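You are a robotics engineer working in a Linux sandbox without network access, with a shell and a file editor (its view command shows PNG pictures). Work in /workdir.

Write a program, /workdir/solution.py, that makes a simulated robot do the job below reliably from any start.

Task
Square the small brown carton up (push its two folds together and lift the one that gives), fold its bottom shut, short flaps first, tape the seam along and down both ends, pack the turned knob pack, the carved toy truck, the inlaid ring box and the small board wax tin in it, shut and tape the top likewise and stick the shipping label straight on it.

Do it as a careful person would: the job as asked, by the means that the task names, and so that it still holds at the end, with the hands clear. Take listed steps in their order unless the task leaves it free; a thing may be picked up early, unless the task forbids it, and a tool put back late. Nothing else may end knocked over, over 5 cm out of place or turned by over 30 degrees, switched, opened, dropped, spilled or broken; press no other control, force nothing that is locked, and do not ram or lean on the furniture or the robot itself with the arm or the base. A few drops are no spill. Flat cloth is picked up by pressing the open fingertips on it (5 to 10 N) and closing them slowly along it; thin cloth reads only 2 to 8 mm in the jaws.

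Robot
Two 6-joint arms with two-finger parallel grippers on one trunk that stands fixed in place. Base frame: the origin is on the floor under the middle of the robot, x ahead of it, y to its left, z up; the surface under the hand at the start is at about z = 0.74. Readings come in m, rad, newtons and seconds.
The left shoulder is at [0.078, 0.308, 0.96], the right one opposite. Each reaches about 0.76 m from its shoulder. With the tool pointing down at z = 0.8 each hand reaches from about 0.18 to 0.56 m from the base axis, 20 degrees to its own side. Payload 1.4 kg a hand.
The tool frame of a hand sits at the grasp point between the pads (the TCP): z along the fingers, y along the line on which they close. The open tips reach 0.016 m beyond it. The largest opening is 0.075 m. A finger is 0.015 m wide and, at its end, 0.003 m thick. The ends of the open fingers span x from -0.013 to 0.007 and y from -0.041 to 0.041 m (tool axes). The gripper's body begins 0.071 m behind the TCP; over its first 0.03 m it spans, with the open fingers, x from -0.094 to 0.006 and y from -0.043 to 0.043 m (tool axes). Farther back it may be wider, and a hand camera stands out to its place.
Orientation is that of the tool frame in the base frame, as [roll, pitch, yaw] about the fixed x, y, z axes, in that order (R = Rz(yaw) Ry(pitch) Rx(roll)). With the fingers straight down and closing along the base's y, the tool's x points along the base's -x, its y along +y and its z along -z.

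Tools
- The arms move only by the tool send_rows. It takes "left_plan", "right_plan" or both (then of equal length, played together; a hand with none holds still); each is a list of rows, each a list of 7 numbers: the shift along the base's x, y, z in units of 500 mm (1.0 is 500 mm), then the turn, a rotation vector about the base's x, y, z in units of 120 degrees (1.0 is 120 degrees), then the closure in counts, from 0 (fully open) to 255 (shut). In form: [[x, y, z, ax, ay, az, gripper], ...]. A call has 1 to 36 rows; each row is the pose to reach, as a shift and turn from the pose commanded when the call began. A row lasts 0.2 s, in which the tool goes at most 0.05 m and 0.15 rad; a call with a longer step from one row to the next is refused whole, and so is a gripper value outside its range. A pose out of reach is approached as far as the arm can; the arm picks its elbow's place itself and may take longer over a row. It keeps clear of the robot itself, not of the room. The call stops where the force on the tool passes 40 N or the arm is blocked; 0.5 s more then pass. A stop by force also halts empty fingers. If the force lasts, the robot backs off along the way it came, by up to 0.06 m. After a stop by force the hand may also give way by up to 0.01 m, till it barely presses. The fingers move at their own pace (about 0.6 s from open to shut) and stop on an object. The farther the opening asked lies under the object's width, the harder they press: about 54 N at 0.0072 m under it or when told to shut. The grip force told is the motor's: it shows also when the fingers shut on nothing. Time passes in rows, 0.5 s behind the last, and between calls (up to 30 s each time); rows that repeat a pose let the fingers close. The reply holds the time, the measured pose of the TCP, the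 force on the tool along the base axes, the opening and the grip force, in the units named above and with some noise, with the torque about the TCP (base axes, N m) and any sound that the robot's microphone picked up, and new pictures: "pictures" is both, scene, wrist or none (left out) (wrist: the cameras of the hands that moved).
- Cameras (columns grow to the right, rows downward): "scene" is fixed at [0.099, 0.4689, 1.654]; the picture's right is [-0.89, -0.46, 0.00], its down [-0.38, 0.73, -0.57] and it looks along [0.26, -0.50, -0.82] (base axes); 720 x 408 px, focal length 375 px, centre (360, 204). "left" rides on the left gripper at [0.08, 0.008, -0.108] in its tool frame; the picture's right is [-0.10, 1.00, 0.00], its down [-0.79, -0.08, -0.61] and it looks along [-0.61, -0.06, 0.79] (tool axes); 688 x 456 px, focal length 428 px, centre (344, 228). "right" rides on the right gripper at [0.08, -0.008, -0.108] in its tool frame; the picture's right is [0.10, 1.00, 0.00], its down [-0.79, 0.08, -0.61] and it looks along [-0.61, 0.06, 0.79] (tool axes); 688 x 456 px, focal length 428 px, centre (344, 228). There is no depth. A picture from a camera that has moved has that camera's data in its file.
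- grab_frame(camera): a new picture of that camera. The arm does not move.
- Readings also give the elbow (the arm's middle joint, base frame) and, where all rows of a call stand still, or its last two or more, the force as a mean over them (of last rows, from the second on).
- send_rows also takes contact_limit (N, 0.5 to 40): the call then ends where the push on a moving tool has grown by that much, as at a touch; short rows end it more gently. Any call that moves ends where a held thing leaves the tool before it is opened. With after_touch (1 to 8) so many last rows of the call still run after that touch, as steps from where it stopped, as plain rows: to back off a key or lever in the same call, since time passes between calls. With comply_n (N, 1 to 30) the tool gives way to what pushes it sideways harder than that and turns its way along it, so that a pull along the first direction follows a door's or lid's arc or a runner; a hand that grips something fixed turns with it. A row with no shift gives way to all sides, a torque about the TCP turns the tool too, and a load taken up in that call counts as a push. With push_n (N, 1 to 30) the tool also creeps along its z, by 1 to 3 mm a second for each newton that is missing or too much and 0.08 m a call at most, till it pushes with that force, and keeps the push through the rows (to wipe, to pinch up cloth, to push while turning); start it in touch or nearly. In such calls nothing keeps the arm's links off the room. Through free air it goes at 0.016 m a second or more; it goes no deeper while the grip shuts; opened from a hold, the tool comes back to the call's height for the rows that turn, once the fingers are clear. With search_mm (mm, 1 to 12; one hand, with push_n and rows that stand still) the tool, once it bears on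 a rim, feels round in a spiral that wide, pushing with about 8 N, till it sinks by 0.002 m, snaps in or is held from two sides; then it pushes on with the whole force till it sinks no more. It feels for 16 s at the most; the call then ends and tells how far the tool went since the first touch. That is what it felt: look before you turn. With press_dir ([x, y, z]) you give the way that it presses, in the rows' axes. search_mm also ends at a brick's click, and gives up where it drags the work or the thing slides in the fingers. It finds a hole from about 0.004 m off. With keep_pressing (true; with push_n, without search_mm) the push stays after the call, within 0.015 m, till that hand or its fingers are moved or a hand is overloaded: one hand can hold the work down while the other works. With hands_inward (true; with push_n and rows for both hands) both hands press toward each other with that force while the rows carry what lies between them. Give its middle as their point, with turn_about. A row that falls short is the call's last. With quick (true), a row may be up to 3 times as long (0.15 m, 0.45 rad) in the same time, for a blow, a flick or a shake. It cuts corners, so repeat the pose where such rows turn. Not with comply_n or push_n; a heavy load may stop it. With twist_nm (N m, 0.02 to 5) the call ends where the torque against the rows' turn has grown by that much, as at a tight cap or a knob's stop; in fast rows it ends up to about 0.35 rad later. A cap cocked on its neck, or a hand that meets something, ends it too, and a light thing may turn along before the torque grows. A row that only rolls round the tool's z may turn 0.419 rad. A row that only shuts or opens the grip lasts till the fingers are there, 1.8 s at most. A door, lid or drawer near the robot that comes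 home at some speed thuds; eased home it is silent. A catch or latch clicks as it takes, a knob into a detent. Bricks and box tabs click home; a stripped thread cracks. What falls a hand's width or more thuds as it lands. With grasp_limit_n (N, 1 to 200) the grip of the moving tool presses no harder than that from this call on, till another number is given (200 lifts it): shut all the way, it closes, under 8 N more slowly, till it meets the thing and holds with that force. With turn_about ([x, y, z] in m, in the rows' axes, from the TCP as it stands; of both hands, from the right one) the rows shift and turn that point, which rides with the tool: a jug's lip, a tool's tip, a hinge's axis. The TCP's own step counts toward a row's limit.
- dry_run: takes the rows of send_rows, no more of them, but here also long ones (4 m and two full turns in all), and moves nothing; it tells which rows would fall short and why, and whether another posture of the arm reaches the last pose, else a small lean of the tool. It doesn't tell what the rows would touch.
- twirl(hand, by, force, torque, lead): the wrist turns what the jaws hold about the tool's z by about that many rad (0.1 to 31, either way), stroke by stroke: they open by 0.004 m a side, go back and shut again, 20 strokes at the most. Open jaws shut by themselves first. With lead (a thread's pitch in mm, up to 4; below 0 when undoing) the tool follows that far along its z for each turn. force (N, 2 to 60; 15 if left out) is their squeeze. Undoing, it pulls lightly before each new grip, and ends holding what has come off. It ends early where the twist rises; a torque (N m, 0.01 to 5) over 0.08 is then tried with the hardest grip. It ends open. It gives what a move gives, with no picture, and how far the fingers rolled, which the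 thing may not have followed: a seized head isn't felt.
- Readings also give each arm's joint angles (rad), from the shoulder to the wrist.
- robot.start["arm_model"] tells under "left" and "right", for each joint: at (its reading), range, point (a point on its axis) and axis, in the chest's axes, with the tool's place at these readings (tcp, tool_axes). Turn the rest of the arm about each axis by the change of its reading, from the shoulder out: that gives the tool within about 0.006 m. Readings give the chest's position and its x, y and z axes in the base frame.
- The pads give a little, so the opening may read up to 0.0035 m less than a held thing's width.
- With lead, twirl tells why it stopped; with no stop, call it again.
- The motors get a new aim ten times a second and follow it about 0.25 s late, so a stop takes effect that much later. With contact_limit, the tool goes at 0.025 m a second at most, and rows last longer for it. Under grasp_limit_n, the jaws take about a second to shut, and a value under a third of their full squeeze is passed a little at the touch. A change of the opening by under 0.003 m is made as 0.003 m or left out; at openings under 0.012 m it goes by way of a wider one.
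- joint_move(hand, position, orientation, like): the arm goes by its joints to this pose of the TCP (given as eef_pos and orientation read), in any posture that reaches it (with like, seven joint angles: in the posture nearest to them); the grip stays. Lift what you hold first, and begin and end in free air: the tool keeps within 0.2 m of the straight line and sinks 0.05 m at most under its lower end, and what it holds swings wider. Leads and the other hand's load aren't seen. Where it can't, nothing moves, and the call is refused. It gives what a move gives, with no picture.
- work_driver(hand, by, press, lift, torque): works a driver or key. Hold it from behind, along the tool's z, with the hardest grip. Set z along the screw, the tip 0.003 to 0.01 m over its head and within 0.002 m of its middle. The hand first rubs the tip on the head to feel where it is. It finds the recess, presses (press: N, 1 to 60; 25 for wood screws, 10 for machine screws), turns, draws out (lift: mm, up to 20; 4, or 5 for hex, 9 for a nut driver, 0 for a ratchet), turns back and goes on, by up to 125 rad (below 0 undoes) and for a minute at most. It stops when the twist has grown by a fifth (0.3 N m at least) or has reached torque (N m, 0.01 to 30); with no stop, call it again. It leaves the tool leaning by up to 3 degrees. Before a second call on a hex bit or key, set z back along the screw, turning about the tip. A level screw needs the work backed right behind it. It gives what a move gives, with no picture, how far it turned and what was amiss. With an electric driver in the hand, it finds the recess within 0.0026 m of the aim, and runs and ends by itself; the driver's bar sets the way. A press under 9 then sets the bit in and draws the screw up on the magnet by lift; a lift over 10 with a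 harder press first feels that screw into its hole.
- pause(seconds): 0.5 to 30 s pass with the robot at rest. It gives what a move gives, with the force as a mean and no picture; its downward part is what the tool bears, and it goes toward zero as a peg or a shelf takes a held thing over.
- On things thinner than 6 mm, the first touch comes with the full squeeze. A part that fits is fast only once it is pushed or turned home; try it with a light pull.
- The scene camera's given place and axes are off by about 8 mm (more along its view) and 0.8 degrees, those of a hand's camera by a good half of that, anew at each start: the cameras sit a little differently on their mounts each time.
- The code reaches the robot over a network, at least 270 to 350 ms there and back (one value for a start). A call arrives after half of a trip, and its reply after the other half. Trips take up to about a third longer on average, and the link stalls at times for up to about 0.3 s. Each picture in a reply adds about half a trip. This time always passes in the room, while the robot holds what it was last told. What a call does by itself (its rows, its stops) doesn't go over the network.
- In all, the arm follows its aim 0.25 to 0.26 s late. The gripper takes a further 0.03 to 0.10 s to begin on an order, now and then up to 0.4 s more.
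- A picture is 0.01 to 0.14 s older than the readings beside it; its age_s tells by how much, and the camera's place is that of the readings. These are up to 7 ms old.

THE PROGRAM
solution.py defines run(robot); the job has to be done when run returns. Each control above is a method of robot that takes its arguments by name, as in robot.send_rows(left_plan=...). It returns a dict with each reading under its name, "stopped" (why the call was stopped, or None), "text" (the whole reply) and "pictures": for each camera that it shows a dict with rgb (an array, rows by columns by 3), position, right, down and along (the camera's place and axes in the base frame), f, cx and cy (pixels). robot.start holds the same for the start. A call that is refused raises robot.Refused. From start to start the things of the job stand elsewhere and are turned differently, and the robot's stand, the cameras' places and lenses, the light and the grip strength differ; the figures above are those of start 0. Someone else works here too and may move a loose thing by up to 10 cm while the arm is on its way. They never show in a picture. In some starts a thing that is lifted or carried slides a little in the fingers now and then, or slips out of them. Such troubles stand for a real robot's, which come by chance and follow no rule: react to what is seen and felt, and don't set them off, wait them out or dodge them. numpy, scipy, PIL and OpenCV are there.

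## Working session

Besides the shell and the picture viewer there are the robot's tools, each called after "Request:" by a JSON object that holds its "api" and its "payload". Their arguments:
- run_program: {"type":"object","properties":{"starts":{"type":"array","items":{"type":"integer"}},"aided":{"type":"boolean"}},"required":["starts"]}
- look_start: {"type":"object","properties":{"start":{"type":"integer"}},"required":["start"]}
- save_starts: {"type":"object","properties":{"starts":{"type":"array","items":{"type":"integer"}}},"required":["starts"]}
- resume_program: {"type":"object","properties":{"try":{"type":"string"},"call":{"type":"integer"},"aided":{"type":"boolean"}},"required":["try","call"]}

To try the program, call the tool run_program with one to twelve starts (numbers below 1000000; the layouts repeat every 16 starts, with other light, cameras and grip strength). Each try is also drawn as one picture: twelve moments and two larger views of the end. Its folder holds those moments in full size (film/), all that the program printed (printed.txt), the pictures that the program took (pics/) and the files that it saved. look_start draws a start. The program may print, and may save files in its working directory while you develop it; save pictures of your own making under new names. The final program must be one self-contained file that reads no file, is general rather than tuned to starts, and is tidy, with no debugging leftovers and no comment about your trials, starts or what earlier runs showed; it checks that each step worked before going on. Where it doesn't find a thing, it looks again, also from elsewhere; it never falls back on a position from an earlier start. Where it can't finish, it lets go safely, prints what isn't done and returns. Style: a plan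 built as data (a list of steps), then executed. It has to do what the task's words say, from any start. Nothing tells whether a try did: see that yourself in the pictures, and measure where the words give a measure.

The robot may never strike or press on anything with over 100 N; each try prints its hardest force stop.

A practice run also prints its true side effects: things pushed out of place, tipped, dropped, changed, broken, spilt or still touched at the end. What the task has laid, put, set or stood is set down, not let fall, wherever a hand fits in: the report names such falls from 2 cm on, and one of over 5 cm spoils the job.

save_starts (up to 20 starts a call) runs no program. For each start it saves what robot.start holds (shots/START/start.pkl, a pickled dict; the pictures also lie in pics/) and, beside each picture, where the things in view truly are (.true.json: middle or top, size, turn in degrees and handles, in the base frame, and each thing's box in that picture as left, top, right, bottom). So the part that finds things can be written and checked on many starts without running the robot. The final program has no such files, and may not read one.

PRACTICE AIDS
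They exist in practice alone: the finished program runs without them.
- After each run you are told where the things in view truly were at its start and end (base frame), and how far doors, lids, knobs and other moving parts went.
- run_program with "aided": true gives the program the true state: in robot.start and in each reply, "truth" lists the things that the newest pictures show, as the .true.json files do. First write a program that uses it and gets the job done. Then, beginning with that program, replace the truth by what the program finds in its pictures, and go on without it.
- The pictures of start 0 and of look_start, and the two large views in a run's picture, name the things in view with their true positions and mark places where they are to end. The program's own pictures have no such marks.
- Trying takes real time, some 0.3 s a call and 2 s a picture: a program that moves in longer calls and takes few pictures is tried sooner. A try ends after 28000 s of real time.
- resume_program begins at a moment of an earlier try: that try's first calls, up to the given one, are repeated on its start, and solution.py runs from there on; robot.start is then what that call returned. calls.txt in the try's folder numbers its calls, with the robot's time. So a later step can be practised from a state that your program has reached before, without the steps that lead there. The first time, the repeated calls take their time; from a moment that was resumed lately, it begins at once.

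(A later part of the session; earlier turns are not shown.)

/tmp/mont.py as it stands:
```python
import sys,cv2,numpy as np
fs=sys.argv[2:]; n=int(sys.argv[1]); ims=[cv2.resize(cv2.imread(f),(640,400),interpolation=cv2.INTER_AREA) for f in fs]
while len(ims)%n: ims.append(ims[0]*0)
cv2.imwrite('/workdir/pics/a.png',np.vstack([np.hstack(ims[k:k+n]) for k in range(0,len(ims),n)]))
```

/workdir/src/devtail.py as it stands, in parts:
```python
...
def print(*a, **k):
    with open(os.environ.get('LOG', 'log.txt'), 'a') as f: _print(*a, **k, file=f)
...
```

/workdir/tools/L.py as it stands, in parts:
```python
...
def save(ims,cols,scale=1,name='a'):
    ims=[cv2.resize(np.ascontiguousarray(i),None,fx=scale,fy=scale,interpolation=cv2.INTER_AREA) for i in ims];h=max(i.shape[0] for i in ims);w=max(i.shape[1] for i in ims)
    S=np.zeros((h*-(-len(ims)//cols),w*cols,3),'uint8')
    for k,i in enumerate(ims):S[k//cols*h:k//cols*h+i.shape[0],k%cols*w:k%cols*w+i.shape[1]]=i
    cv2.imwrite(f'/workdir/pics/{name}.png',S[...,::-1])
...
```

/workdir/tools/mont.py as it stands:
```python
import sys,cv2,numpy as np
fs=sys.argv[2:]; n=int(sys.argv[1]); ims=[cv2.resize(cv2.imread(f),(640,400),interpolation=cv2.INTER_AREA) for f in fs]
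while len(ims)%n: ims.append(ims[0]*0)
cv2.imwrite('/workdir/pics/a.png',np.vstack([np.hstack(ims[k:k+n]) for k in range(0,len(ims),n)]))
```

```bash
cd /workdir; sed -n 84,104p runs/103_start109/log.txt | cut -c1-330; cat fin/j_seal.py
```

```text
#225 r[265 -421 80] F[-0 0 0] g22 
#227 r[295 -369 41] F[-0 0 0] g22 
#228 r[293 -366 21] F[0 -0 -1] g22 
#229 r[294 -369 26] F[0 0 -1] g22 
#230 r[293 -369 25] F[-0 1 -0] g55 
#231 r[293 -367 87] F[0 0 -0] g55 
#234 r[289 -368 71] F[-0 0 -0] g55 
#235 r[288 -367 54] F[-0 0 -0] g55 
#236 r[288 -359 27] F[-0 0 -0] g55 
#237 r[289 -359 27] F[-0 0 -0] g22 
#238 r[290 -356 78] F[-1 -1 1] g22 
  Taping 83 42.70 -63 29 -55 52 -39 32 -53 | 1.5
#240 l[-63 -0 243] F[0 0 -0] 
  #242 NOTE stopped in row 1 (right hand): the held thing left the tool; the commanded pose is now the []
  #243 realigned left
  #244 realigned right
  TROUBLE #244 tape: the right hand was stopped on its way
#245 l[-70 -0 276] F[-0 0 0] r[239 -73 334] F[-0 -0 0] bb=51 fb=49 lb=93 lW=87 rb=92 c[288 -129 866]-63/90
  see #256 [355 -105 -65] 0.67 n5 sk89 [50 84 49 84] err[4 -6 0]-2
  TROUBLE #275 tape: the gun is not to be seen
#276 l[-499 127 285] F[-0 -0 1] r[186 -180 267] F[0 -0 0] 

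# ---------------------------------------------------------------- shutting and taping an end

SHEARS = (0, 0.7, 1.4, 2.1, -1.5, -2.3, -3.1, -3.9, 0, 0.7, -0.7)       # N


def press_in(job, hold, hands):
    """Pushes the flaps in by stages, each with the force that the last one took. Gives the greatest angles that they reached.

    While the flaps pass the rim, a shear pulls the carton square so that they fit between its walls. Where one catches
    on a wall, more shear is tried, and then less. The hands lean apart as far as they must.
    """
    shears = list(np.clip(0.27 * (90 - job.carton.skew), 0, 1.8) * (hold.DEEP > 90) + V(*SHEARS))
    efforts, lifts, history, spare = np.ones(len(hands)), np.zeros(len(hands)), [np.full(len(hands), -90)] * 4, 0.005
    for _ in range(34):
        angles, felt, sunk = np.transpose([hold.felt(hand, job.arms[hand]) for hand in hands])
        job.log_fold(angles, felt, sunk)
        if np.ptp(angles) > 60 or any((sunk > 15) & (angles < 45)): break
        history.append(angles)
        if all((angles > hold.DEEP + hold.PAST - 4) | (angles > hold.ENOUGH) & (angles < history[-3] + 3)): break
        if 70 < angles.min() < min(100, history[-2].min() + 2.5): shears.pop(0)
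        if not shears or 100 < angles.min() < history[-5].min() + 2: break
        if angles.mean() > 12: efforts = np.clip(0.3 * efforts + 0.7 * felt, 0.8, 1.7)
        lifts = np.clip(lifts + 0.7 * sunk, 0, 12)
        goals = np.minimum(np.maximum(angles, 0) + 13, min(max(angles.min(), 0) + 28, hold.DEEP + hold.PAST))
        for hold.away in range(0, 15, 2):
            ways = {hand: hold.push(hand, goal, effort, 0, shears[0] * (50 < angles.min() < 100), lift)
                    for hand, goal, effort, lift in zip(hands, goals, efforts, lifts)}
            if job.spare(ways) > spare: break
        job.log_away(hold.away, job.spare(ways))
        if not job.move(ways, step=5): spare += 0.006
    return np.clip(np.max(history, 0), 0, hold.DEEP)


def fold_pair(job, kind):
    """Pushes two facing flaps well past where they are to stay, and holds them there while their creases set."""
    def angle(hand): return job.carton.upper[kind.FLAPS[hand]]
    def standing(): return [hand for hand in HANDS if angle(hand) < 0.7 * kind.REST]
    def start(hand, out): return hold.push(hand, max(angle(hand) - 25, 0), 0, out)

    hold, hands = job.hold(kind), standing() or HANDS
    job.gather({hand: start(hand, 24).back(0, 30) if hand in hands else hold.brace(hand, 0).back(0, 60) for hand in HANDS})
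    for hand in {*HANDS} - {*hands}: job.move({hand: [hold.brace(hand, 0.3), hold.brace(hand, 1)]}, step=8, hold=2)
    job.move({hand: [start(hand, 24), start(hand, 5)] for hand in hands}, step=15)
    reached = dict(zip(hands, press_in(job, hold, hands)))
    job.call('pause', seconds=CREASE_SETS)
    job.move({hand: [hold.push(hand, reached[hand] * share) for share in (0.8, 0.65, 0.47)] for hand in hands}, step=15)
    job.withdraw({hand: arm.goal().back(0, 60) for hand, arm in job.arms.items()})
    for hand in hands: job.carton = job.carton.with_flaps(kind.FLAPS[hand], max(angle(hand), kind.REST * min(reached[hand] / kind.ENOUGH, 1)))
    job.see_carton()
    return min(map(angle, HANDS)) > 0.9 * kind.REST if kind.DEEP > 90 else min(reached.values()) > kind.ENOUGH and not standing()


def fold_short(job):
    bring_back(job)
    if not fold_pair(job, ShortFolding): raise Trouble('a short flap does not stay folded')


def fold_long(job):
    """Folds the long flaps. They wedge on a short flap that has sprung up too far, which is then folded again."""
    bring_back(job)
    if fold_pair(job, LongFolding): return
    if job.carton.upper[::2].max() < 25: fold_short(job)
    raise Trouble('a long flap does not stay folded')


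def up_and_over(job, hold):
    """Rolls the gun up the near wall, and on till it is felt to have gone over the edge."""
    end, push = hold.END, V(-5.5, 0, 0)
    job.play({'right': [hold.roller(end, hold.LOW), hold.roller(end, hold.LOW, push)],
              'left': [hold.shut(0, 40, V(0, 0, -16)), hold.shut(0, 40, V(3, 0, -16))]}, step=8, hold=3)
    job.play({'right': hold.roller(end, 34, push)}, step=6)
    wall = hold.miss(job.right)[0]
    if abs(wall + hold.GIVE) > 16: raise Trouble('the roller does not meet the wall where it should')
    hold.off = V(wall + hold.GIVE, 0, 0)
    for down in range(26, -20, -5):
        job.play({'right': hold.roller(end, down, 0.8 * push)}, step=5)
        if hold.miss(job.right)[0] < -hold.GIVE - 5: break
    else:
        raise Trouble('the roller does not get over the edge')
    job.play({'right': [hold.roller(end - 16, 0, V(-2, 0, -1)), hold.roller(end - 20, 0, V(-0.5, 0, -6))],
              'left': hold.shut(0, 40, V(0, 0, -16))}, step=4, hold=1)


def over_and_down(job, hold):
    """Lets the roller over the far edge, rolls it down that wall and tips the gun till its blade cuts the tape."""
    end, push = -hold.END, V(5.5, 0, 0)
    hold.off = hold.off + UP * (hold.miss(job.right)[2] + hold.GIVE - 2)
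    job.play({'right': [hold.roller(end + 8, 1, -3 * UP), hold.roller(end - 10, 8), hold.roller(end - 10, 31)]}, step=6)
    job.play({'right': hold.roller(end, 31, push), 'left': hold.steady(0, V(-3, 0, -16))}, hold=3)
    if hold.miss(job.right)[0] > 25: raise Trouble('the roller does not meet the wall where it should')
    job.heard = ''
    job.play({'right': hold.roller(end, hold.LOW, push)}, step=5)
    for tipped in hold.CUT + V(0, 6, 12):
        job.play({'right': hold.roller(end, hold.LOW, push, tipped)}, turn=0.04, hold=1)
        if 'snap' in job.heard: break
    job.play({'right': [hold.roller(end, hold.LOW, ZERO, hold.CUT), hold.roller(end - 22, hold.LOW, ZERO, hold.CUT)],
              'left': hold.steady(0, V(0, 0, -16))}, step=8)


def lay_tape(job):
    """Tapes the seam in one stroke. Tells whether the tape was heard to pay out all along it without tearing."""
    hold, press = job.hold(Taping), -6 * UP
    job.go('left', hold.shut(62, 75)); job.settle('left')
    job.travel('right', hold.roller(hold.END + 25, hold.LOW), job.boxes('gun'), turn=0.08); job.settle('right')
    job.play({'left': hold.shut(30, 75, -3 * UP)}, step=10)
    job.move({'left': [hold.shut(10, 60, -7 * UP), hold.shut(0, 40, -9 * UP)]}, step=3, hold=1)
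    job.play({'left': [hold.shut(0, 40, -force * UP) for force in (10, 11, 12, 13, 14)]}, hold=2)
    up_and_over(job, hold)
    job.heard = ''
    job.play({'right': hold.roller(hold.PAUSE, 0, press)}, step=7)
    job.carton = job.carton.but(upper=[90] * 4)
    job.withdraw({'left': hold.shut(25, 40)})
    job.play({'left': [hold.steady(30), hold.steady(3), hold.steady(0, -16 * UP)]}, step=10, hold=1)
    job.play({'right': [hold.roller(x, 0, press) for x in (0, -55, -103)]}, step=8)
    laid = job.heard.count('rip') >= 3 and 'snap' not in job.heard
    over_and_down(job, hold)
    job.withdraw({'left': hold.steady(50)})
    job.rest('left', boxes=job.boxes('gun'))
    job.withdraw({'right': hold.roller(-hold.END - 22, -45, ZERO, hold.CUT)})
    if not laid: job.carton = hold.carton
    return laid


def tape_seen(job):
    """Whether the flaps are seen to stay shut, with tape all along their seam."""
    views = job.see_carton()
    at, top = job.carton.frame, job.carton.rim + BOARD
    contrasts = V(*[tape_contrast(views, at(x, 0, top), at.along(0, 1)) for x in range(-90, 91, 45)])
    job.log_tape(contrasts, views)
    return job.carton.upper.min() > 80 and (contrasts < 0.15).sum() < 2


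def tape(job):
    if job.carton.upper[::2].min() < 0.7 * LongFolding.REST: fold_long(job)
    lay_gun_ready(job)
    pick(job, 'gun', lambda: (0, 'right', GUN_GRIP))
    laid = lay_tape(job)
    set_down(job, 'right')
    if not (tape_seen(job) and laid): raise Trouble('the tape does not lie as it should')
```

```bash
cd /workdir; python3 -c "
from PIL import Image
im=Image.open('runs/103_start109/film/08_769s.png'); print(im.size)
w,h=im.size
im.crop((int(w*.3),int(h*.1),int(w*.7),int(h*.7))).resize((1100,int(1100*h*.6/(w*.4))),Image.LANCZOS).save('pics/a.png')"; ls runs/103_start109/pics | tail -30
```

```text
(640, 400)
387_right.json
387_right.png
388_scene.json
388_scene.png
392_right.json
392_right.png
394_scene.json
394_scene.png
396_right.json
396_right.png
398_right.json
398_right.png
400_right.json
400_right.png
403_right.json
403_right.png
405_right.json
405_right.png
408_right.json
408_right.png
413_left.json
413_left.png
416_left.json
416_left.png
418_right.json
418_right.png
420_right.json
420_right.png
421_scene.json
421_scene.png
```

View /workdir/pics/a.png

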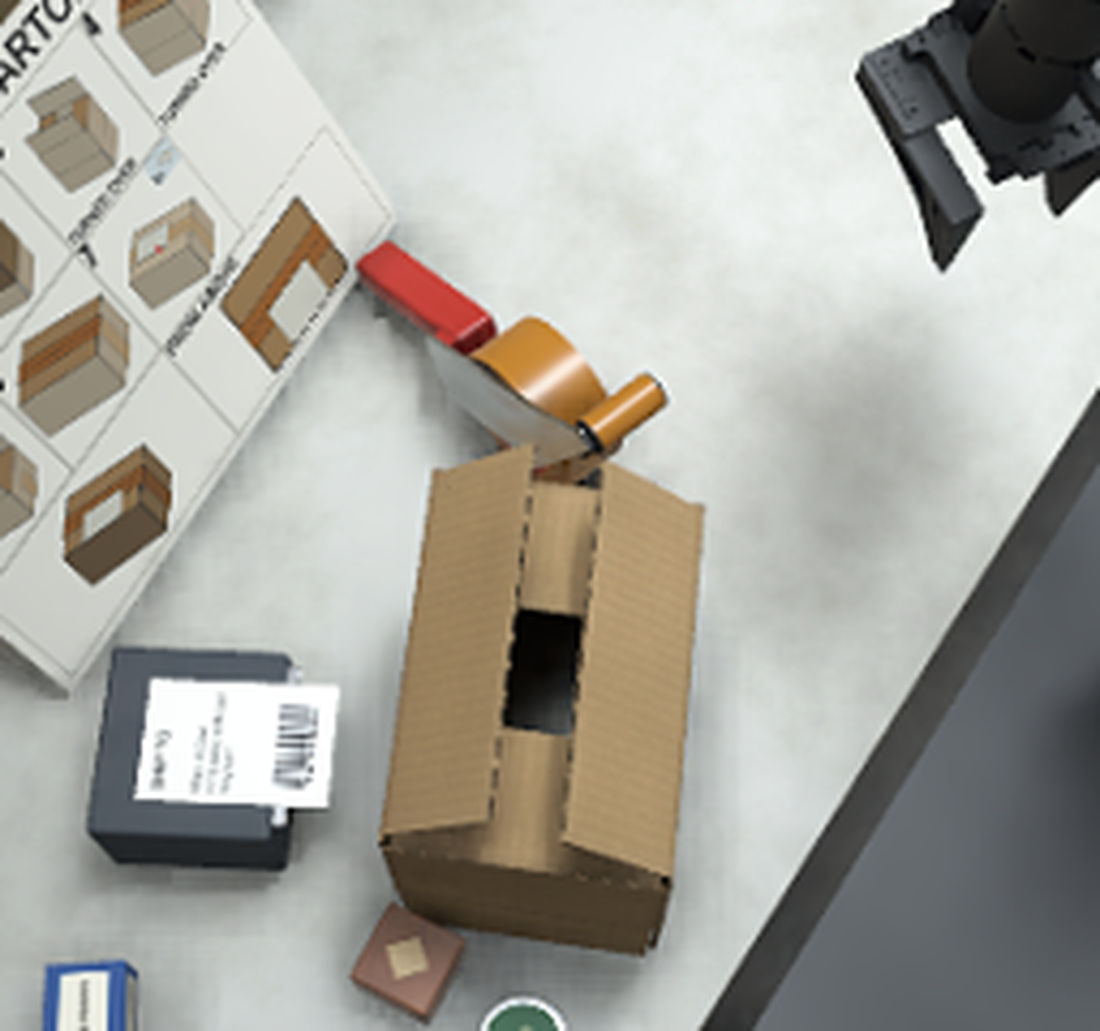

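```bash
cd /workdir; ls -la --time-style=full-iso runs/103_start115 | cut -c30-; tail -25 runs/103_start115/log.txt | cut -c1-260; for d in runs/103_*; do echo $d $(stat -c %y $d/s1.pkl | cut -c12-19) $(stat -c %y $d/log.txt | cut -c12-19); done; cat fin/l_label.py
```

```text
  4096 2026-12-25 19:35:59.806604977 +0000 .
  4096 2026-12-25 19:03:20.794511324 +0000 ..
 36864 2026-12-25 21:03:37.833207231 +0000 .link
 19577 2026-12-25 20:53:07.079333886 +0000 log.txt
448134 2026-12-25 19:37:41.634609845 +0000 peek.png
 12288 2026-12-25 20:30:05.324927214 +0000 pics
     0 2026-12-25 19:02:47.153655022 +0000 printed.txt
611362 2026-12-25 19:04:56.346515892 +0000 s1.pkl
778693 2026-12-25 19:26:02.518576423 +0000 s10.pkl
778632 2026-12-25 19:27:40.052075431 +0000 s11.pkl
778563 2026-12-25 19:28:48.746584370 +0000 s12.pkl
778510 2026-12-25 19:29:34.420434853 +0000 s13.pkl
662210 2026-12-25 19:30:51.940277006 +0000 s14.pkl
662228 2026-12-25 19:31:59.878593507 +0000 s15.pkl
662277 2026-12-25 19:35:59.225394666 +0000 s16.pkl
 13108 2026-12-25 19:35:59.810237148 +0000 s17.pkl
 12111 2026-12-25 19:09:43.584494992 +0000 s2.pkl
720258 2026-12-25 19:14:52.982544415 +0000 s3.pkl
662136 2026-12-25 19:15:41.030595257 +0000 s4.pkl
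662138 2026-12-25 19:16:43.415588768 +0000 s5.pkl
662126 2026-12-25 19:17:30.638551952 +0000 s6.pkl
662183 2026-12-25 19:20:42.242561112 +0000 s7.pkl
662123 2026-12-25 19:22:00.017004980 +0000 s8.pkl
662141 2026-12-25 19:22:48.779883452 +0000 s9.pkl
135383 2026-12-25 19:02:46.812234594 +0000 solution.py
#684 l[-75 162 85] F[1 0 -1] g36 
#685 l[-73 163 86] F[-0 -0 -0] 
  gap 0.30
#686 l[-80 158 157] F[0 0 -1] 
  see #691 [387 -171 -42] 0.90 n3 sk90 [90 90 90 90] err[10 -1 2]-1
#695 l[1 0 195] F[0 -0 -0] bt=90 ft=90 lt=90 lW=89 rt=90 c[431 -107 792]-41/90
  hang [1.0 -2.7 1.9 -1.2 -2.1] 0.89 0.0
#700 l[-53 12 125] F[-0 0 -0] 
#702 r[25 -1 118] F[0 0 0] bt=90 ft=90 lt=90 lW=89 rt=90 c[431 -106 792]-41/90
#703 r[26 -2 103] F[-0 -0 -4] 
#704 l[-56 12 121] F[-0 0 -0] g13 
#705 l[-75 37 133] F[-1 0 0] g13 
#706 r[25 -1 140] F[0 0 0] 
  TROUBLE #706 label: the controller broke the call off; the robot may have moved
#707 l[-279 476 310] F[138 80 -96] g13 r[30 -12 198] F[0 -0 2] 
  #708 NOTE None ["left hand out of reach, approached as far as the arm can: row 6 (row 6: the arm can't take that pose from this posture; "]
  #709 realigned left
  TROUBLE #711 see_carton: the controller broke the call off; the robot may have moved
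  Labelling -12 -45 24 33 126 18 100 | 0.3
  #712 NOTE None ['left hand out of reach, approached as far as the arm can: row 5 (row 5: joint 6 at its end (1 is at the shoulder); short']
  #713 realigned left
  TROUBLE #715 label: the controller broke the call off; the robot may have moved
#716 l[-126 154 244] F[-2 4 6] r[90 -285 283] F[-1 -0 7] 
  #717 NOTE None ['left hand out of reach, approached as far as the arm can: row 17 (row 17: joint 4 at its end (1 is at the shoulder); sho']
  #718 realigned left
runs/103_start100 19:03:51 19:43:39
runs/103_start101 19:04:47 19:43:26
runs/103_start102 19:04:43 19:42:53
runs/103_start103 19:05:14 19:42:55
runs/103_start107 19:05:16 19:38:06
runs/103_start109 19:04:08 19:20:14
runs/103_start115 19:04:56 20:53:07
runs/103_start66 19:05:10 19:42:36
runs/103_start96 19:05:15 19:49:24
runs/103_start97 19:04:55 19:43:35
runs/103_start98 19:03:44 19:39:44
runs/103_start99 19:04:18 19:41:41

# ---------------------------------------------------------------- labelling

def labelling(job, room, spot):
    holds = [Labelling.suited(room, carton=job.carton.but(spot=spot), feeder=job.spots['feeder'], roll=roll) for roll in (90, -90)]
    return min(holds, key=lambda hold: hold.left_over)


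def make_way_to_label(job):
    """Slides the carton aside where it stands too near the feeder."""
    tried = []
    for aside in np.arange(0, 0.13, 0.025):
        tried.append(labelling(job, fixtures(job), job.carton.spot - V(0, aside, 0)))
        if tried[-1].left_over < 1: break
    hold = min(tried, key=lambda hold: hold.left_over)
    slide(job, Turning, hold.carton.spot, lambda job: labelling(job, fixtures(job), job.carton.spot).left_over < 1.2)


def peel(job, hold):
    """Pinches the label's end and peels it off the feeder."""
    for hold.deeper in (0, 3, -3, 6):
        spot, views = job.see_label(hold.feeder, job.boxes())
        if spot is None: spot, _ = job.see_label(feeder(views + [job.eyes.look('scene')], job.near, job.sides[1]), job.boxes())
        if spot is None: continue
        job.spots['feeder'] = hold.feeder = spot
        job.gather({'left': hold.peel(0, 36).back(40)})
        job.move({'left': hold.peel(0, 36)}, step=8, hold=1); job.settle('left')
        job.move({'left': hold.peel(0)}, hold=3)
        job.log_text(f'gap {job.left.gap:.2f}')
        if 0.05 < job.left.gap < 1:
            job.move({'left': [hold.peel(share) for share in (0.25, 0.5, 1)]}, step=5, hold=1)
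            job.see_carton('right')
            hold.carton = job.carton
            job.go('left', hold.lay(55))
            if job.left.gap > 0.15 or fit_label([job.eyes.look('scene')], spot, (8, 4))[1] < 0.6: return
        else:
            job.move({'left': hold.peel(0, 36)}, hold=2)
            job.withdraw({'left': hold.peel(0, 36).back(45)}, step=8)
    raise Trouble('the label cannot be taken')


def straighten(job, hold):
    """Holds the label over the carton, and takes out what it is seen to hang askew or aside."""
    x = V(hold.HALF - LABEL[1] * cos(55), 0, job.carton.rim + LABEL[1] * sin(55), 0, 45)
    for _ in range(2):
        job.go('left', hold.lay(55)); job.settle('left')
        sides = [job.carton.frame.along(ahead, -0.5, 1) for ahead in (0.1, 0.7)]
        views = list(job.tour('right', hold.hanging(x)[0][:1] * 2, job.boxes() + hold.hanging(x), (0.2, 0.32), sides))
        seen, share = fit_outline(views, hold.hanging, x, V(8, 8, 8, 8, 6), (20, 12, 6, 4), field=paper)
        job.log_hang(seen - x, share, views, hold.hanging(seen))
        if share < 0.4 or (abs(seen[1]) < 9 and abs(seen[3]) < 3): return
        hold.aside, hold.askew = hold.aside + seen[1], hold.askew + seen[3]
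    job.move({'left': hold.lay(55)}, step=8, hold=1)


def dab(job, hold, x, y):
    job.move({'right': hold.dab(x, y, 12)})
    job.move({'right': [hold.dab(x, y, 3), *(hold.dab(x, y, 0, force) for force in (2, 4, 6))]}, step=5, hold=1)


def label(job):
    hold = labelling(job, job.room('carton'), job.carton.spot)
    job.log_hold(hold)
    job.rest('right')
    peel(job, hold)
    straighten(job, hold)
    job.move({'left': [hold.lay(angle) for angle in (40, 25, 7)]}, step=5, hold=1)
    with contextlib.suppress(Trouble):
        job.travel('right', hold.dab(50, 0, 35), job.boxes())
        dab(job, hold, 25, 0)
    job.move({'left': hold.lay(7, 14)}, hold=2)
    job.withdraw({'left': hold.lay(7, 14).back(35)}, step=5)
    job.withdraw({'right': job.right.goal().back(0, 35)})
    job.rest('left')


def press_label(job):
    """Presses the whole label down, from the end that is stuck already to the one that was held."""
    hold = labelling(job, job.room('carton'), job.carton.spot)
    def seen():
        views = job.see_carton('right')
        return fit_outline(views, hold.hanging, V(-hold.HALF, 0, job.carton.rim + BOARD, 0, 0), V(10, 10, 0.5, 8, 0.5), (24, 14, 6, 4), field=paper)

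    (start, aside, _, askew, _), share = seen()
    if share < 0.5: raise Trouble('the label is not to be seen on the carton')
    hold.carton = job.carton
    job.go('right', hold.dab(45, 0, 25))
    for k, along in enumerate(np.linspace(LABEL[1] - 9, 7, 7)):
        for across in (-26, 0, 26)[::(-1) ** k]:
            x, y, _ = V(start, aside, 0) + Rz(askew) @ V(along, across, 0)
            dab(job, hold, x, y)
            job.move({'right': hold.dab(x, y, 10)})
    job.withdraw({'right': job.right.goal().back(0, 40)})
    x, share = seen()
    job.log_text(f'label lies {fmt(x, 1)} {share:.2f}')
    if share < 0.5 or abs(x[3]) > 8: raise Trouble('the label does not lie straight')
```

```bash
cd /workdir; ls -t runs/103_start115/pics | head -30 | tr '\n' ' '; echo; grep -n "class Labelling" -A62 fin/f_holds.py; for d in runs/103_*; do echo $d; grep -A8 "  hang" $d/log.txt | cut -c1-120; done
```

```text
000_left.json 000_left.png 000_right.json 000_right.png 000_scene.json 000_scene.png 003_scene.json 003_scene.png 005_right.json 005_right.png 008_right.json 008_right.png 010_right.json 010_right.png 013_right.json 013_right.png 015_right.json 015_right.png 018_right.json 018_right.png 020_right.json 020_right.png 023_right.json 023_right.png 027_left.json 027_left.png 030_left.json 030_left.png 033_left.json 033_left.png 
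311:class Labelling(Hold):
312-    """The left hand pinches the jutting end of the label at the spot feeder, peels it off and lays it along the carton's seam.
313-    The right fingertip keeps it there while the left fingers let go."""
314-    CHOICES = dict(x=(0, 6), az=(0, 14), dip=(15, 4), lay_dip=(33, 3), dab_az=(130, 25), dab_tilt=(18, 5), dab_roll=(90, 40))
315-    HALF = LABEL[1] / 2
316-    aside, askew = 0, 0     # by how much the held label has been seen to be off, in mm and degrees
317-    deeper = 0              # how much farther in than usual it is pinched, mm
318-
319-    def pinch(self, at, back, up, dip, gap=0):
320-        """The fingers on the end of a label, which is back mm behind the frame at and up mm above it."""
321-        return Way(at(self.x, -back, up), at.R @ Rx(-dip) @ tool(90 + self.az, 90, self.roll), gap, pt=ZERO)
322-
323-    def peel(self, share, gap=0):
324-        path = (self.HALF - self.deeper, 50 - self.deeper, 60), (10, 38, 85), (self.dip, 28, 28)
325-        back, up, dip = (np.interp(share, (0, 0.5, 1), marks) for marks in path)
326-        return self.pinch(on_table(*self.feeder), back, LABEL_HEIGHT + up, dip, gap)
327-
328-    def lay(self, angle, gap=0):
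329-        """The label's far end lies in its place, and the held one is raised about it by this angle."""
330-        at, back = self.carton.frame, (LABEL[1] - 2) * cos(angle)
331-        end = Frame(at(self.HALF - back, -self.aside, self.carton.rim + BOARD), at.R @ Rz(-90 - self.askew))
332-        return self.pinch(end, 0, LABEL[1] * sin(angle), self.lay_dip, gap)
333-
334-    def hanging(self, x):
335-        """The label as a box while it hangs over the carton: its held end's place, and its turn and slope."""
336-        end = Frame(self.carton.frame(*x[:3]), self.carton.frame.R @ Rz(x[3]) @ Ry(x[4]))
337-        return [end.box((self.HALF, 0, 0), LABEL, Rz(90))]
338-
339-    def dab(self, x, y, up=0, force=0):
340-        at = self.carton.frame
341-        return Way(at(x, y, self.carton.rim + BOARD + up), at.R @ tool(self.dab_az, self.dab_tilt, self.dab_roll), 0, -UP * force)
342-
343-    def strains(self, room):
344-        boxes = self.carton.boxes()
345-        strain = [room.bears(corners(boxes[::3]).mean(1), 10), room.keeps(skin(boxes[::3], 0.04), 20)]
346-        for way in (self.peel(0, 36).back(40), self.peel(0, 36), self.peel(1)):
347-            strain += room.strain({'left': way}, boxes, 22)
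348-        for ways in ({'left': self.lay(55)}, {'left': self.lay(7), 'right': self.dab(25, 0, 0, 6)}, {'left': self.lay(7, 8).back(35), 'right': self.dab(25, 0, 25)},
349-                     {'right': self.dab(-50, 28, 0, 6)}, {'right': self.dab(50, 28, 0, 6)}):
350-            strain += room.strain(ways, boxes, 2)
351-        return strain
352-
353-
354-class Arrangement(Hold):
355-    """Where the carton lies to be squared, where it stands to be shut and taped, and where it is tipped and laid down."""
356-    PARTS = (Squaring, Raising, ShortFolding, LongFolding, Taping, Tipping, Raising, ShortFolding, LongFolding, Taping)
357-    CHOICES = dict(flat_x=(0.44, 0.04), flat_y=(-0.1, 0.04), flat_yaw=(-85, 12), x=(0.42, 0.04), y=(-0.12, 0.04), yaw=(-35, 12),
358-                   tip_x=(0, 0.025), tip_y=(0, 0.025), tip_yaw=(-40, 12), laid_x=(0, 25), laid_y=(-20, 25), laid_yaw=(-5, 10),
359-                   **{f'{k} {name}': choice for k, part in enumerate(PARTS) for name, choice in part.CHOICES.items()})
360-
361-    def __init__(self, x, **given):
362-        super().__init__(x, **given)
363-        self.flat, self.standing = V(self.flat_x, self.flat_y, self.flat_yaw), V(self.x, self.y, self.yaw)
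364-        self.tipping = self.standing + V(self.tip_x, self.tip_y, self.tip_yaw)
365-        self.laid = shifted(self.tipping, self.laid_x, self.laid_y, self.laid_yaw)
366-
367-    def holds(self):
368-        shut, ends = V(90, 90, 90, 90), V(0, 85, 0, 85)
369-        inverted, upright = Carton(self.standing, False, 90), Carton(self.standing, False, 90, lower=shut)
370-        cartons = (Carton(self.flat), Carton(self.flat, skew=87), inverted, inverted.but(upper=ends), inverted,
371-                   inverted.but(spot=self.tipping, upper=shut), Carton(self.laid, skew=90, lower=shut), upright, upright.but(upper=ends), upright)
372-        for k, (part, carton) in enumerate(zip(self.PARTS, cartons)):
373-            x = [getattr(self, f'{k} {name}') for name in part.CHOICES]
runs/103_start100
  hang [4.3 2.5 -3.1 1.5 -2.4] 0.78 1.0
#733 l[-52 9 129] F[-0 0 -1] 
#735 r[24 -1 115] F[0 -0 1] bt=90 ft=90 lt=91 lW=89 rt=90 c[477 -41 793]-43/90
#736 r[26 -2 107] F[-0 0 -5] bt=90 ft=90 lt=91 lW=89 rt=90 c[477 -41 792]-43/90
#737 l[-53 8 125] F[0 0 -1] g13 
#738 l[-72 37 131] F[-1 0 1] g13 
#739 r[24 -1 138] F[0 0 1] 
  gaps {'0.0': 6, '0.3': 13}
17 stick the label on #740 cpu3 real2290 m274 bt=90 ft=90 lt=91 lW=89 rt=90 c[477 -41 792]-43/90
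runs/103_start101
  hang [4.3 2.1 1.8 -1.4 -1.6] 0.81 1.0
#732 l[-53 -1 126] F[-1 0 0] 
#734 r[25 -1 116] F[0 -0 1] 
#735 r[26 -2 103] F[-0 0 -4] bt=90 ft=90 lt=94 lW=88 rt=91 c[459 -55 792]-41/90
#736 l[-52 -1 127] F[-1 0 -1] g13 
#737 l[-83 0 140] F[-2 0 1] g13 
#738 r[25 -2 139] F[0 -0 1] bt=90 ft=90 lt=94 lW=88 rt=90 c[459 -55 792]-41/90
  gaps {'0.3': 20}
17 stick the label on #739 cpu3 real2242 m296 bt=90 ft=90 lt=94 lW=88 rt=90 c[459 -55 792]-41/90
runs/103_start102
  hang [6.1 10.0 -3.7 1.2 -1.4] 0.64 2.0
  hang [0.9 -4.5 7.2 0.2 -5.7] 0.86 2.0
#682 l[-51 -12 131] F[0 -0 -1] bt=90 ft=90 lt=90 lW=90 rt=90 c[471 -97 792]-35/90
#684 r[27 -1 119] F[-0 0 -1] 
#685 r[26 -3 103] F[-0 0 -5] 
#686 l[-52 -13 125] F[0 0 -1] g13 
#687 l[-84 -14 137] F[0 -0 0] g13 
#688 r[25 -2 140] F[0 1 0] 
  gaps {'0.3': 23}
17 stick the label on #689 cpu5 real2107 m298 bt=90 ft=90 lt=90 lW=90 rt=90 c[471 -97 792]-35/90
runs/103_start103
  hang [4.0 8.7 -1.9 -0.2 -1.6] 0.60 1.0
#686 l[-51 0 126] F[-0 0 0] bt=90 ft=90 lt=90 lW=88 rt=90 c[452 -51 792]-37/90
#688 r[25 -0 118] F[0 -0 1] 
#689 r[26 -1 105] F[-0 0 -5] 
#690 l[-52 -0 126] F[-0 0 -1] g13 bt=90 ft=90 lt=90 lW=88 rt=90 c[451 -51 792]-37/90
#691 l[-82 12 137] F[-1 0 1] g13 
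#692 r[25 -2 140] F[-0 0 0] 
  gaps {'0.3': 19}
17 stick the label on #693 cpu3 real2150 m297 bt=90 ft=90 lt=90 lW=88 rt=90 c[451 -51 792]-37/90
runs/103_start107
  hang [4.0 -2.0 6.8 -0.2 -1.8] 0.91 0.0
#610 l[-54 9 125] F[-1 1 -1] bt=90 ft=90 lt=91 lW=89 rt=90 c[446 -102 792]-38/90
#612 r[25 -0 118] F[0 -0 0] bt=90 ft=90 lt=91 lW=89 rt=90 c[446 -101 792]-38/90
#613 r[24 -4 105] F[-0 0 -5] 
#614 l[-52 9 130] F[-1 1 -1] g13 
#615 l[-74 35 132] F[-0 0 0] g13 
#616 r[24 -1 142] F[0 -0 1] 
  gaps {'0.2': 20}
17 stick the label on #617 cpu4 real1870 m296 bt=90 ft=90 lt=91 lW=89 rt=90 c[446 -101 792]-38/90
runs/103_start109
runs/103_start115
  hang [1.0 -2.7 1.9 -1.2 -2.1] 0.89 0.0
#700 l[-53 12 125] F[-0 0 -0] 
#702 r[25 -1 118] F[0 0 0] bt=90 ft=90 lt=90 lW=89 rt=90 c[431 -106 792]-41/90
#703 r[26 -2 103] F[-0 -0 -4] 
#704 l[-56 12 121] F[-0 0 -0] g13 
#705 l[-75 37 133] F[-1 0 0] g13 
#706 r[25 -1 140] F[0 0 0] 
  TROUBLE #706 label: the controller broke the call off; the robot may have moved
#707 l[-279 476 310] F[138 80 -96] g13 r[30 -12 198] F[0 -0 2] 
runs/103_start66
  hang [3.5 2.9 -4.2 -0.4 -3.1] 0.82 1.0
#737 l[-50 -0 129] F[-1 0 0] bt=90 ft=90 lt=91 lW=90 rt=91 c[466 -83 792]-43/90
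#739 r[26 -0 117] F[-0 -0 0] 
#740 r[26 -3 106] F[-0 0 -6] 
#741 l[-50 -0 127] F[-2 0 0] g13 
#742 l[-83 1 139] F[-1 0 -0] g13 
#743 r[23 -3 141] F[0 -0 1] 
  gaps {'0.4': 20}
17 stick the label on #744 cpu2 real2188 m281 bt=90 ft=90 lt=91 lW=90 rt=91 c[466 -83 792]-43/90
runs/103_start96
  hang [2.5 3.4 7.4 -0.3 -2.1] 0.71 1.0
#675 l[-52 2 126] F[0 -0 -0] bt=90 ft=90 lt=93 lW=88 rt=90 c[451 -56 792]-39/90
#677 r[25 1 118] F[0 -0 0] 
#678 r[25 -1 104] F[-0 -0 -4] 
#679 l[-52 1 126] F[0 0 -0] g13 bt=90 ft=90 lt=93 lW=88 rt=90 c[450 -56 792]-39/90
#680 l[-83 10 139] F[-2 0 1] g13 
#681 r[24 -1 138] F[0 -0 1] 
  gaps {'0.2': 20}
17 stick the label on #682 cpu4 real2066 m289 bt=90 ft=90 lt=93 lW=88 rt=90 c[450 -56 792]-39/90
runs/103_start97
  hang [-0.8 1.2 3.6 0.0 -2.8] 0.89 2.0
#726 l[-54 21 124] F[-1 0 1] bt=90 ft=90 lt=92 lW=88 rt=90 c[465 -115 792]-42/90
#728 r[25 1 118] F[0 0 0] bt=90 ft=90 lt=92 lW=88 rt=90 c[462 -114 792]-41/90
#729 r[26 -2 104] F[-0 0 -5] 
#730 l[-55 21 124] F[-0 0 0] g13 bt=90 ft=90 lt=92 lW=88 rt=90 c[462 -113 792]-41/90
#731 l[-77 46 133] F[0 -0 -0] g13 
#732 r[26 -1 140] F[0 0 -0] 
  gaps {'0.2': 18}
17 stick the label on #734 cpu4 real2160 m297 bt=90 ft=90 lt=92 lW=88 rt=90 c[462 -113 792]-41/90
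runs/103_start98
  hang [4.6 0.5 4.0 -0.9 -2.9] 0.70 0.0
#680 l[-52 -1 128] F[1 -0 -1] 
#682 r[25 -2 114] F[0 -0 1] bt=90 ft=90 lt=93 lW=88 rt=90 c[463 -71 792]-42/90
#683 r[26 -2 104] F[-0 -0 -4] 
#684 l[-52 -1 128] F[0 -0 -1] g13 bt=90 ft=90 lt=93 lW=88 rt=90 c[462 -71 792]-42/90
#685 l[-83 0 141] F[0 0 -0] g13 
#686 r[24 -2 138] F[0 0 1] 
  gaps {'0.3': 21}
17 stick the label on #687 cpu2 real2073 m280 bt=90 ft=90 lt=93 lW=88 rt=90 c[462 -71 792]-42/90
runs/103_start99
  hang [4.3 6.2 -0.3 -1.7 0.1] 0.84 1.0
#694 l[-52 8 127] F[-0 -0 -1] 
#696 r[25 -1 116] F[0 0 1] 
#697 r[25 -4 102] F[0 -0 -3] bt=90 ft=90 lt=92 lW=88 rt=90 c[438 -112 792]-47/90
#698 l[-53 7 127] F[0 -0 -1] g13 
#699 l[-81 22 136] F[-0 0 0] g13 
#700 r[26 -2 139] F[-0 -0 2] 
  gaps {'0.3': 20}
17 stick the label on #701 cpu3 real2204 m300 bt=90 ft=90 lt=92 lW=88 rt=90 c[438 -112 792]-47/90
```

View /workdir/runs/103_start115/peek.png

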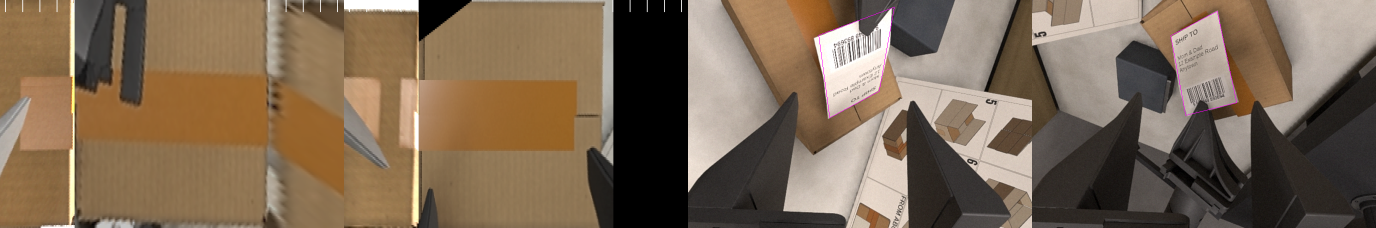

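```bash
cd /workdir; ls runs/103_start115/pics/*.png | sort | tail -12; python3 tools/mont.py 3 $(ls runs/103_start115/pics/*.png | sort | tail -6)
```

```text
runs/103_start115/pics/710_right.png
runs/103_start115/pics/711_scene.png
runs/103_start115/pics/714_left.png
runs/103_start115/pics/717_left.png
runs/103_start115/pics/727_left.png
runs/103_start115/pics/729_left.png
runs/103_start115/pics/737_right.png
runs/103_start115/pics/739_right.png
runs/103_start115/pics/740_scene.png
runs/103_start115/pics/746_right.png
runs/103_start115/pics/748_right.png
runs/103_start115/pics/766_left.png
```

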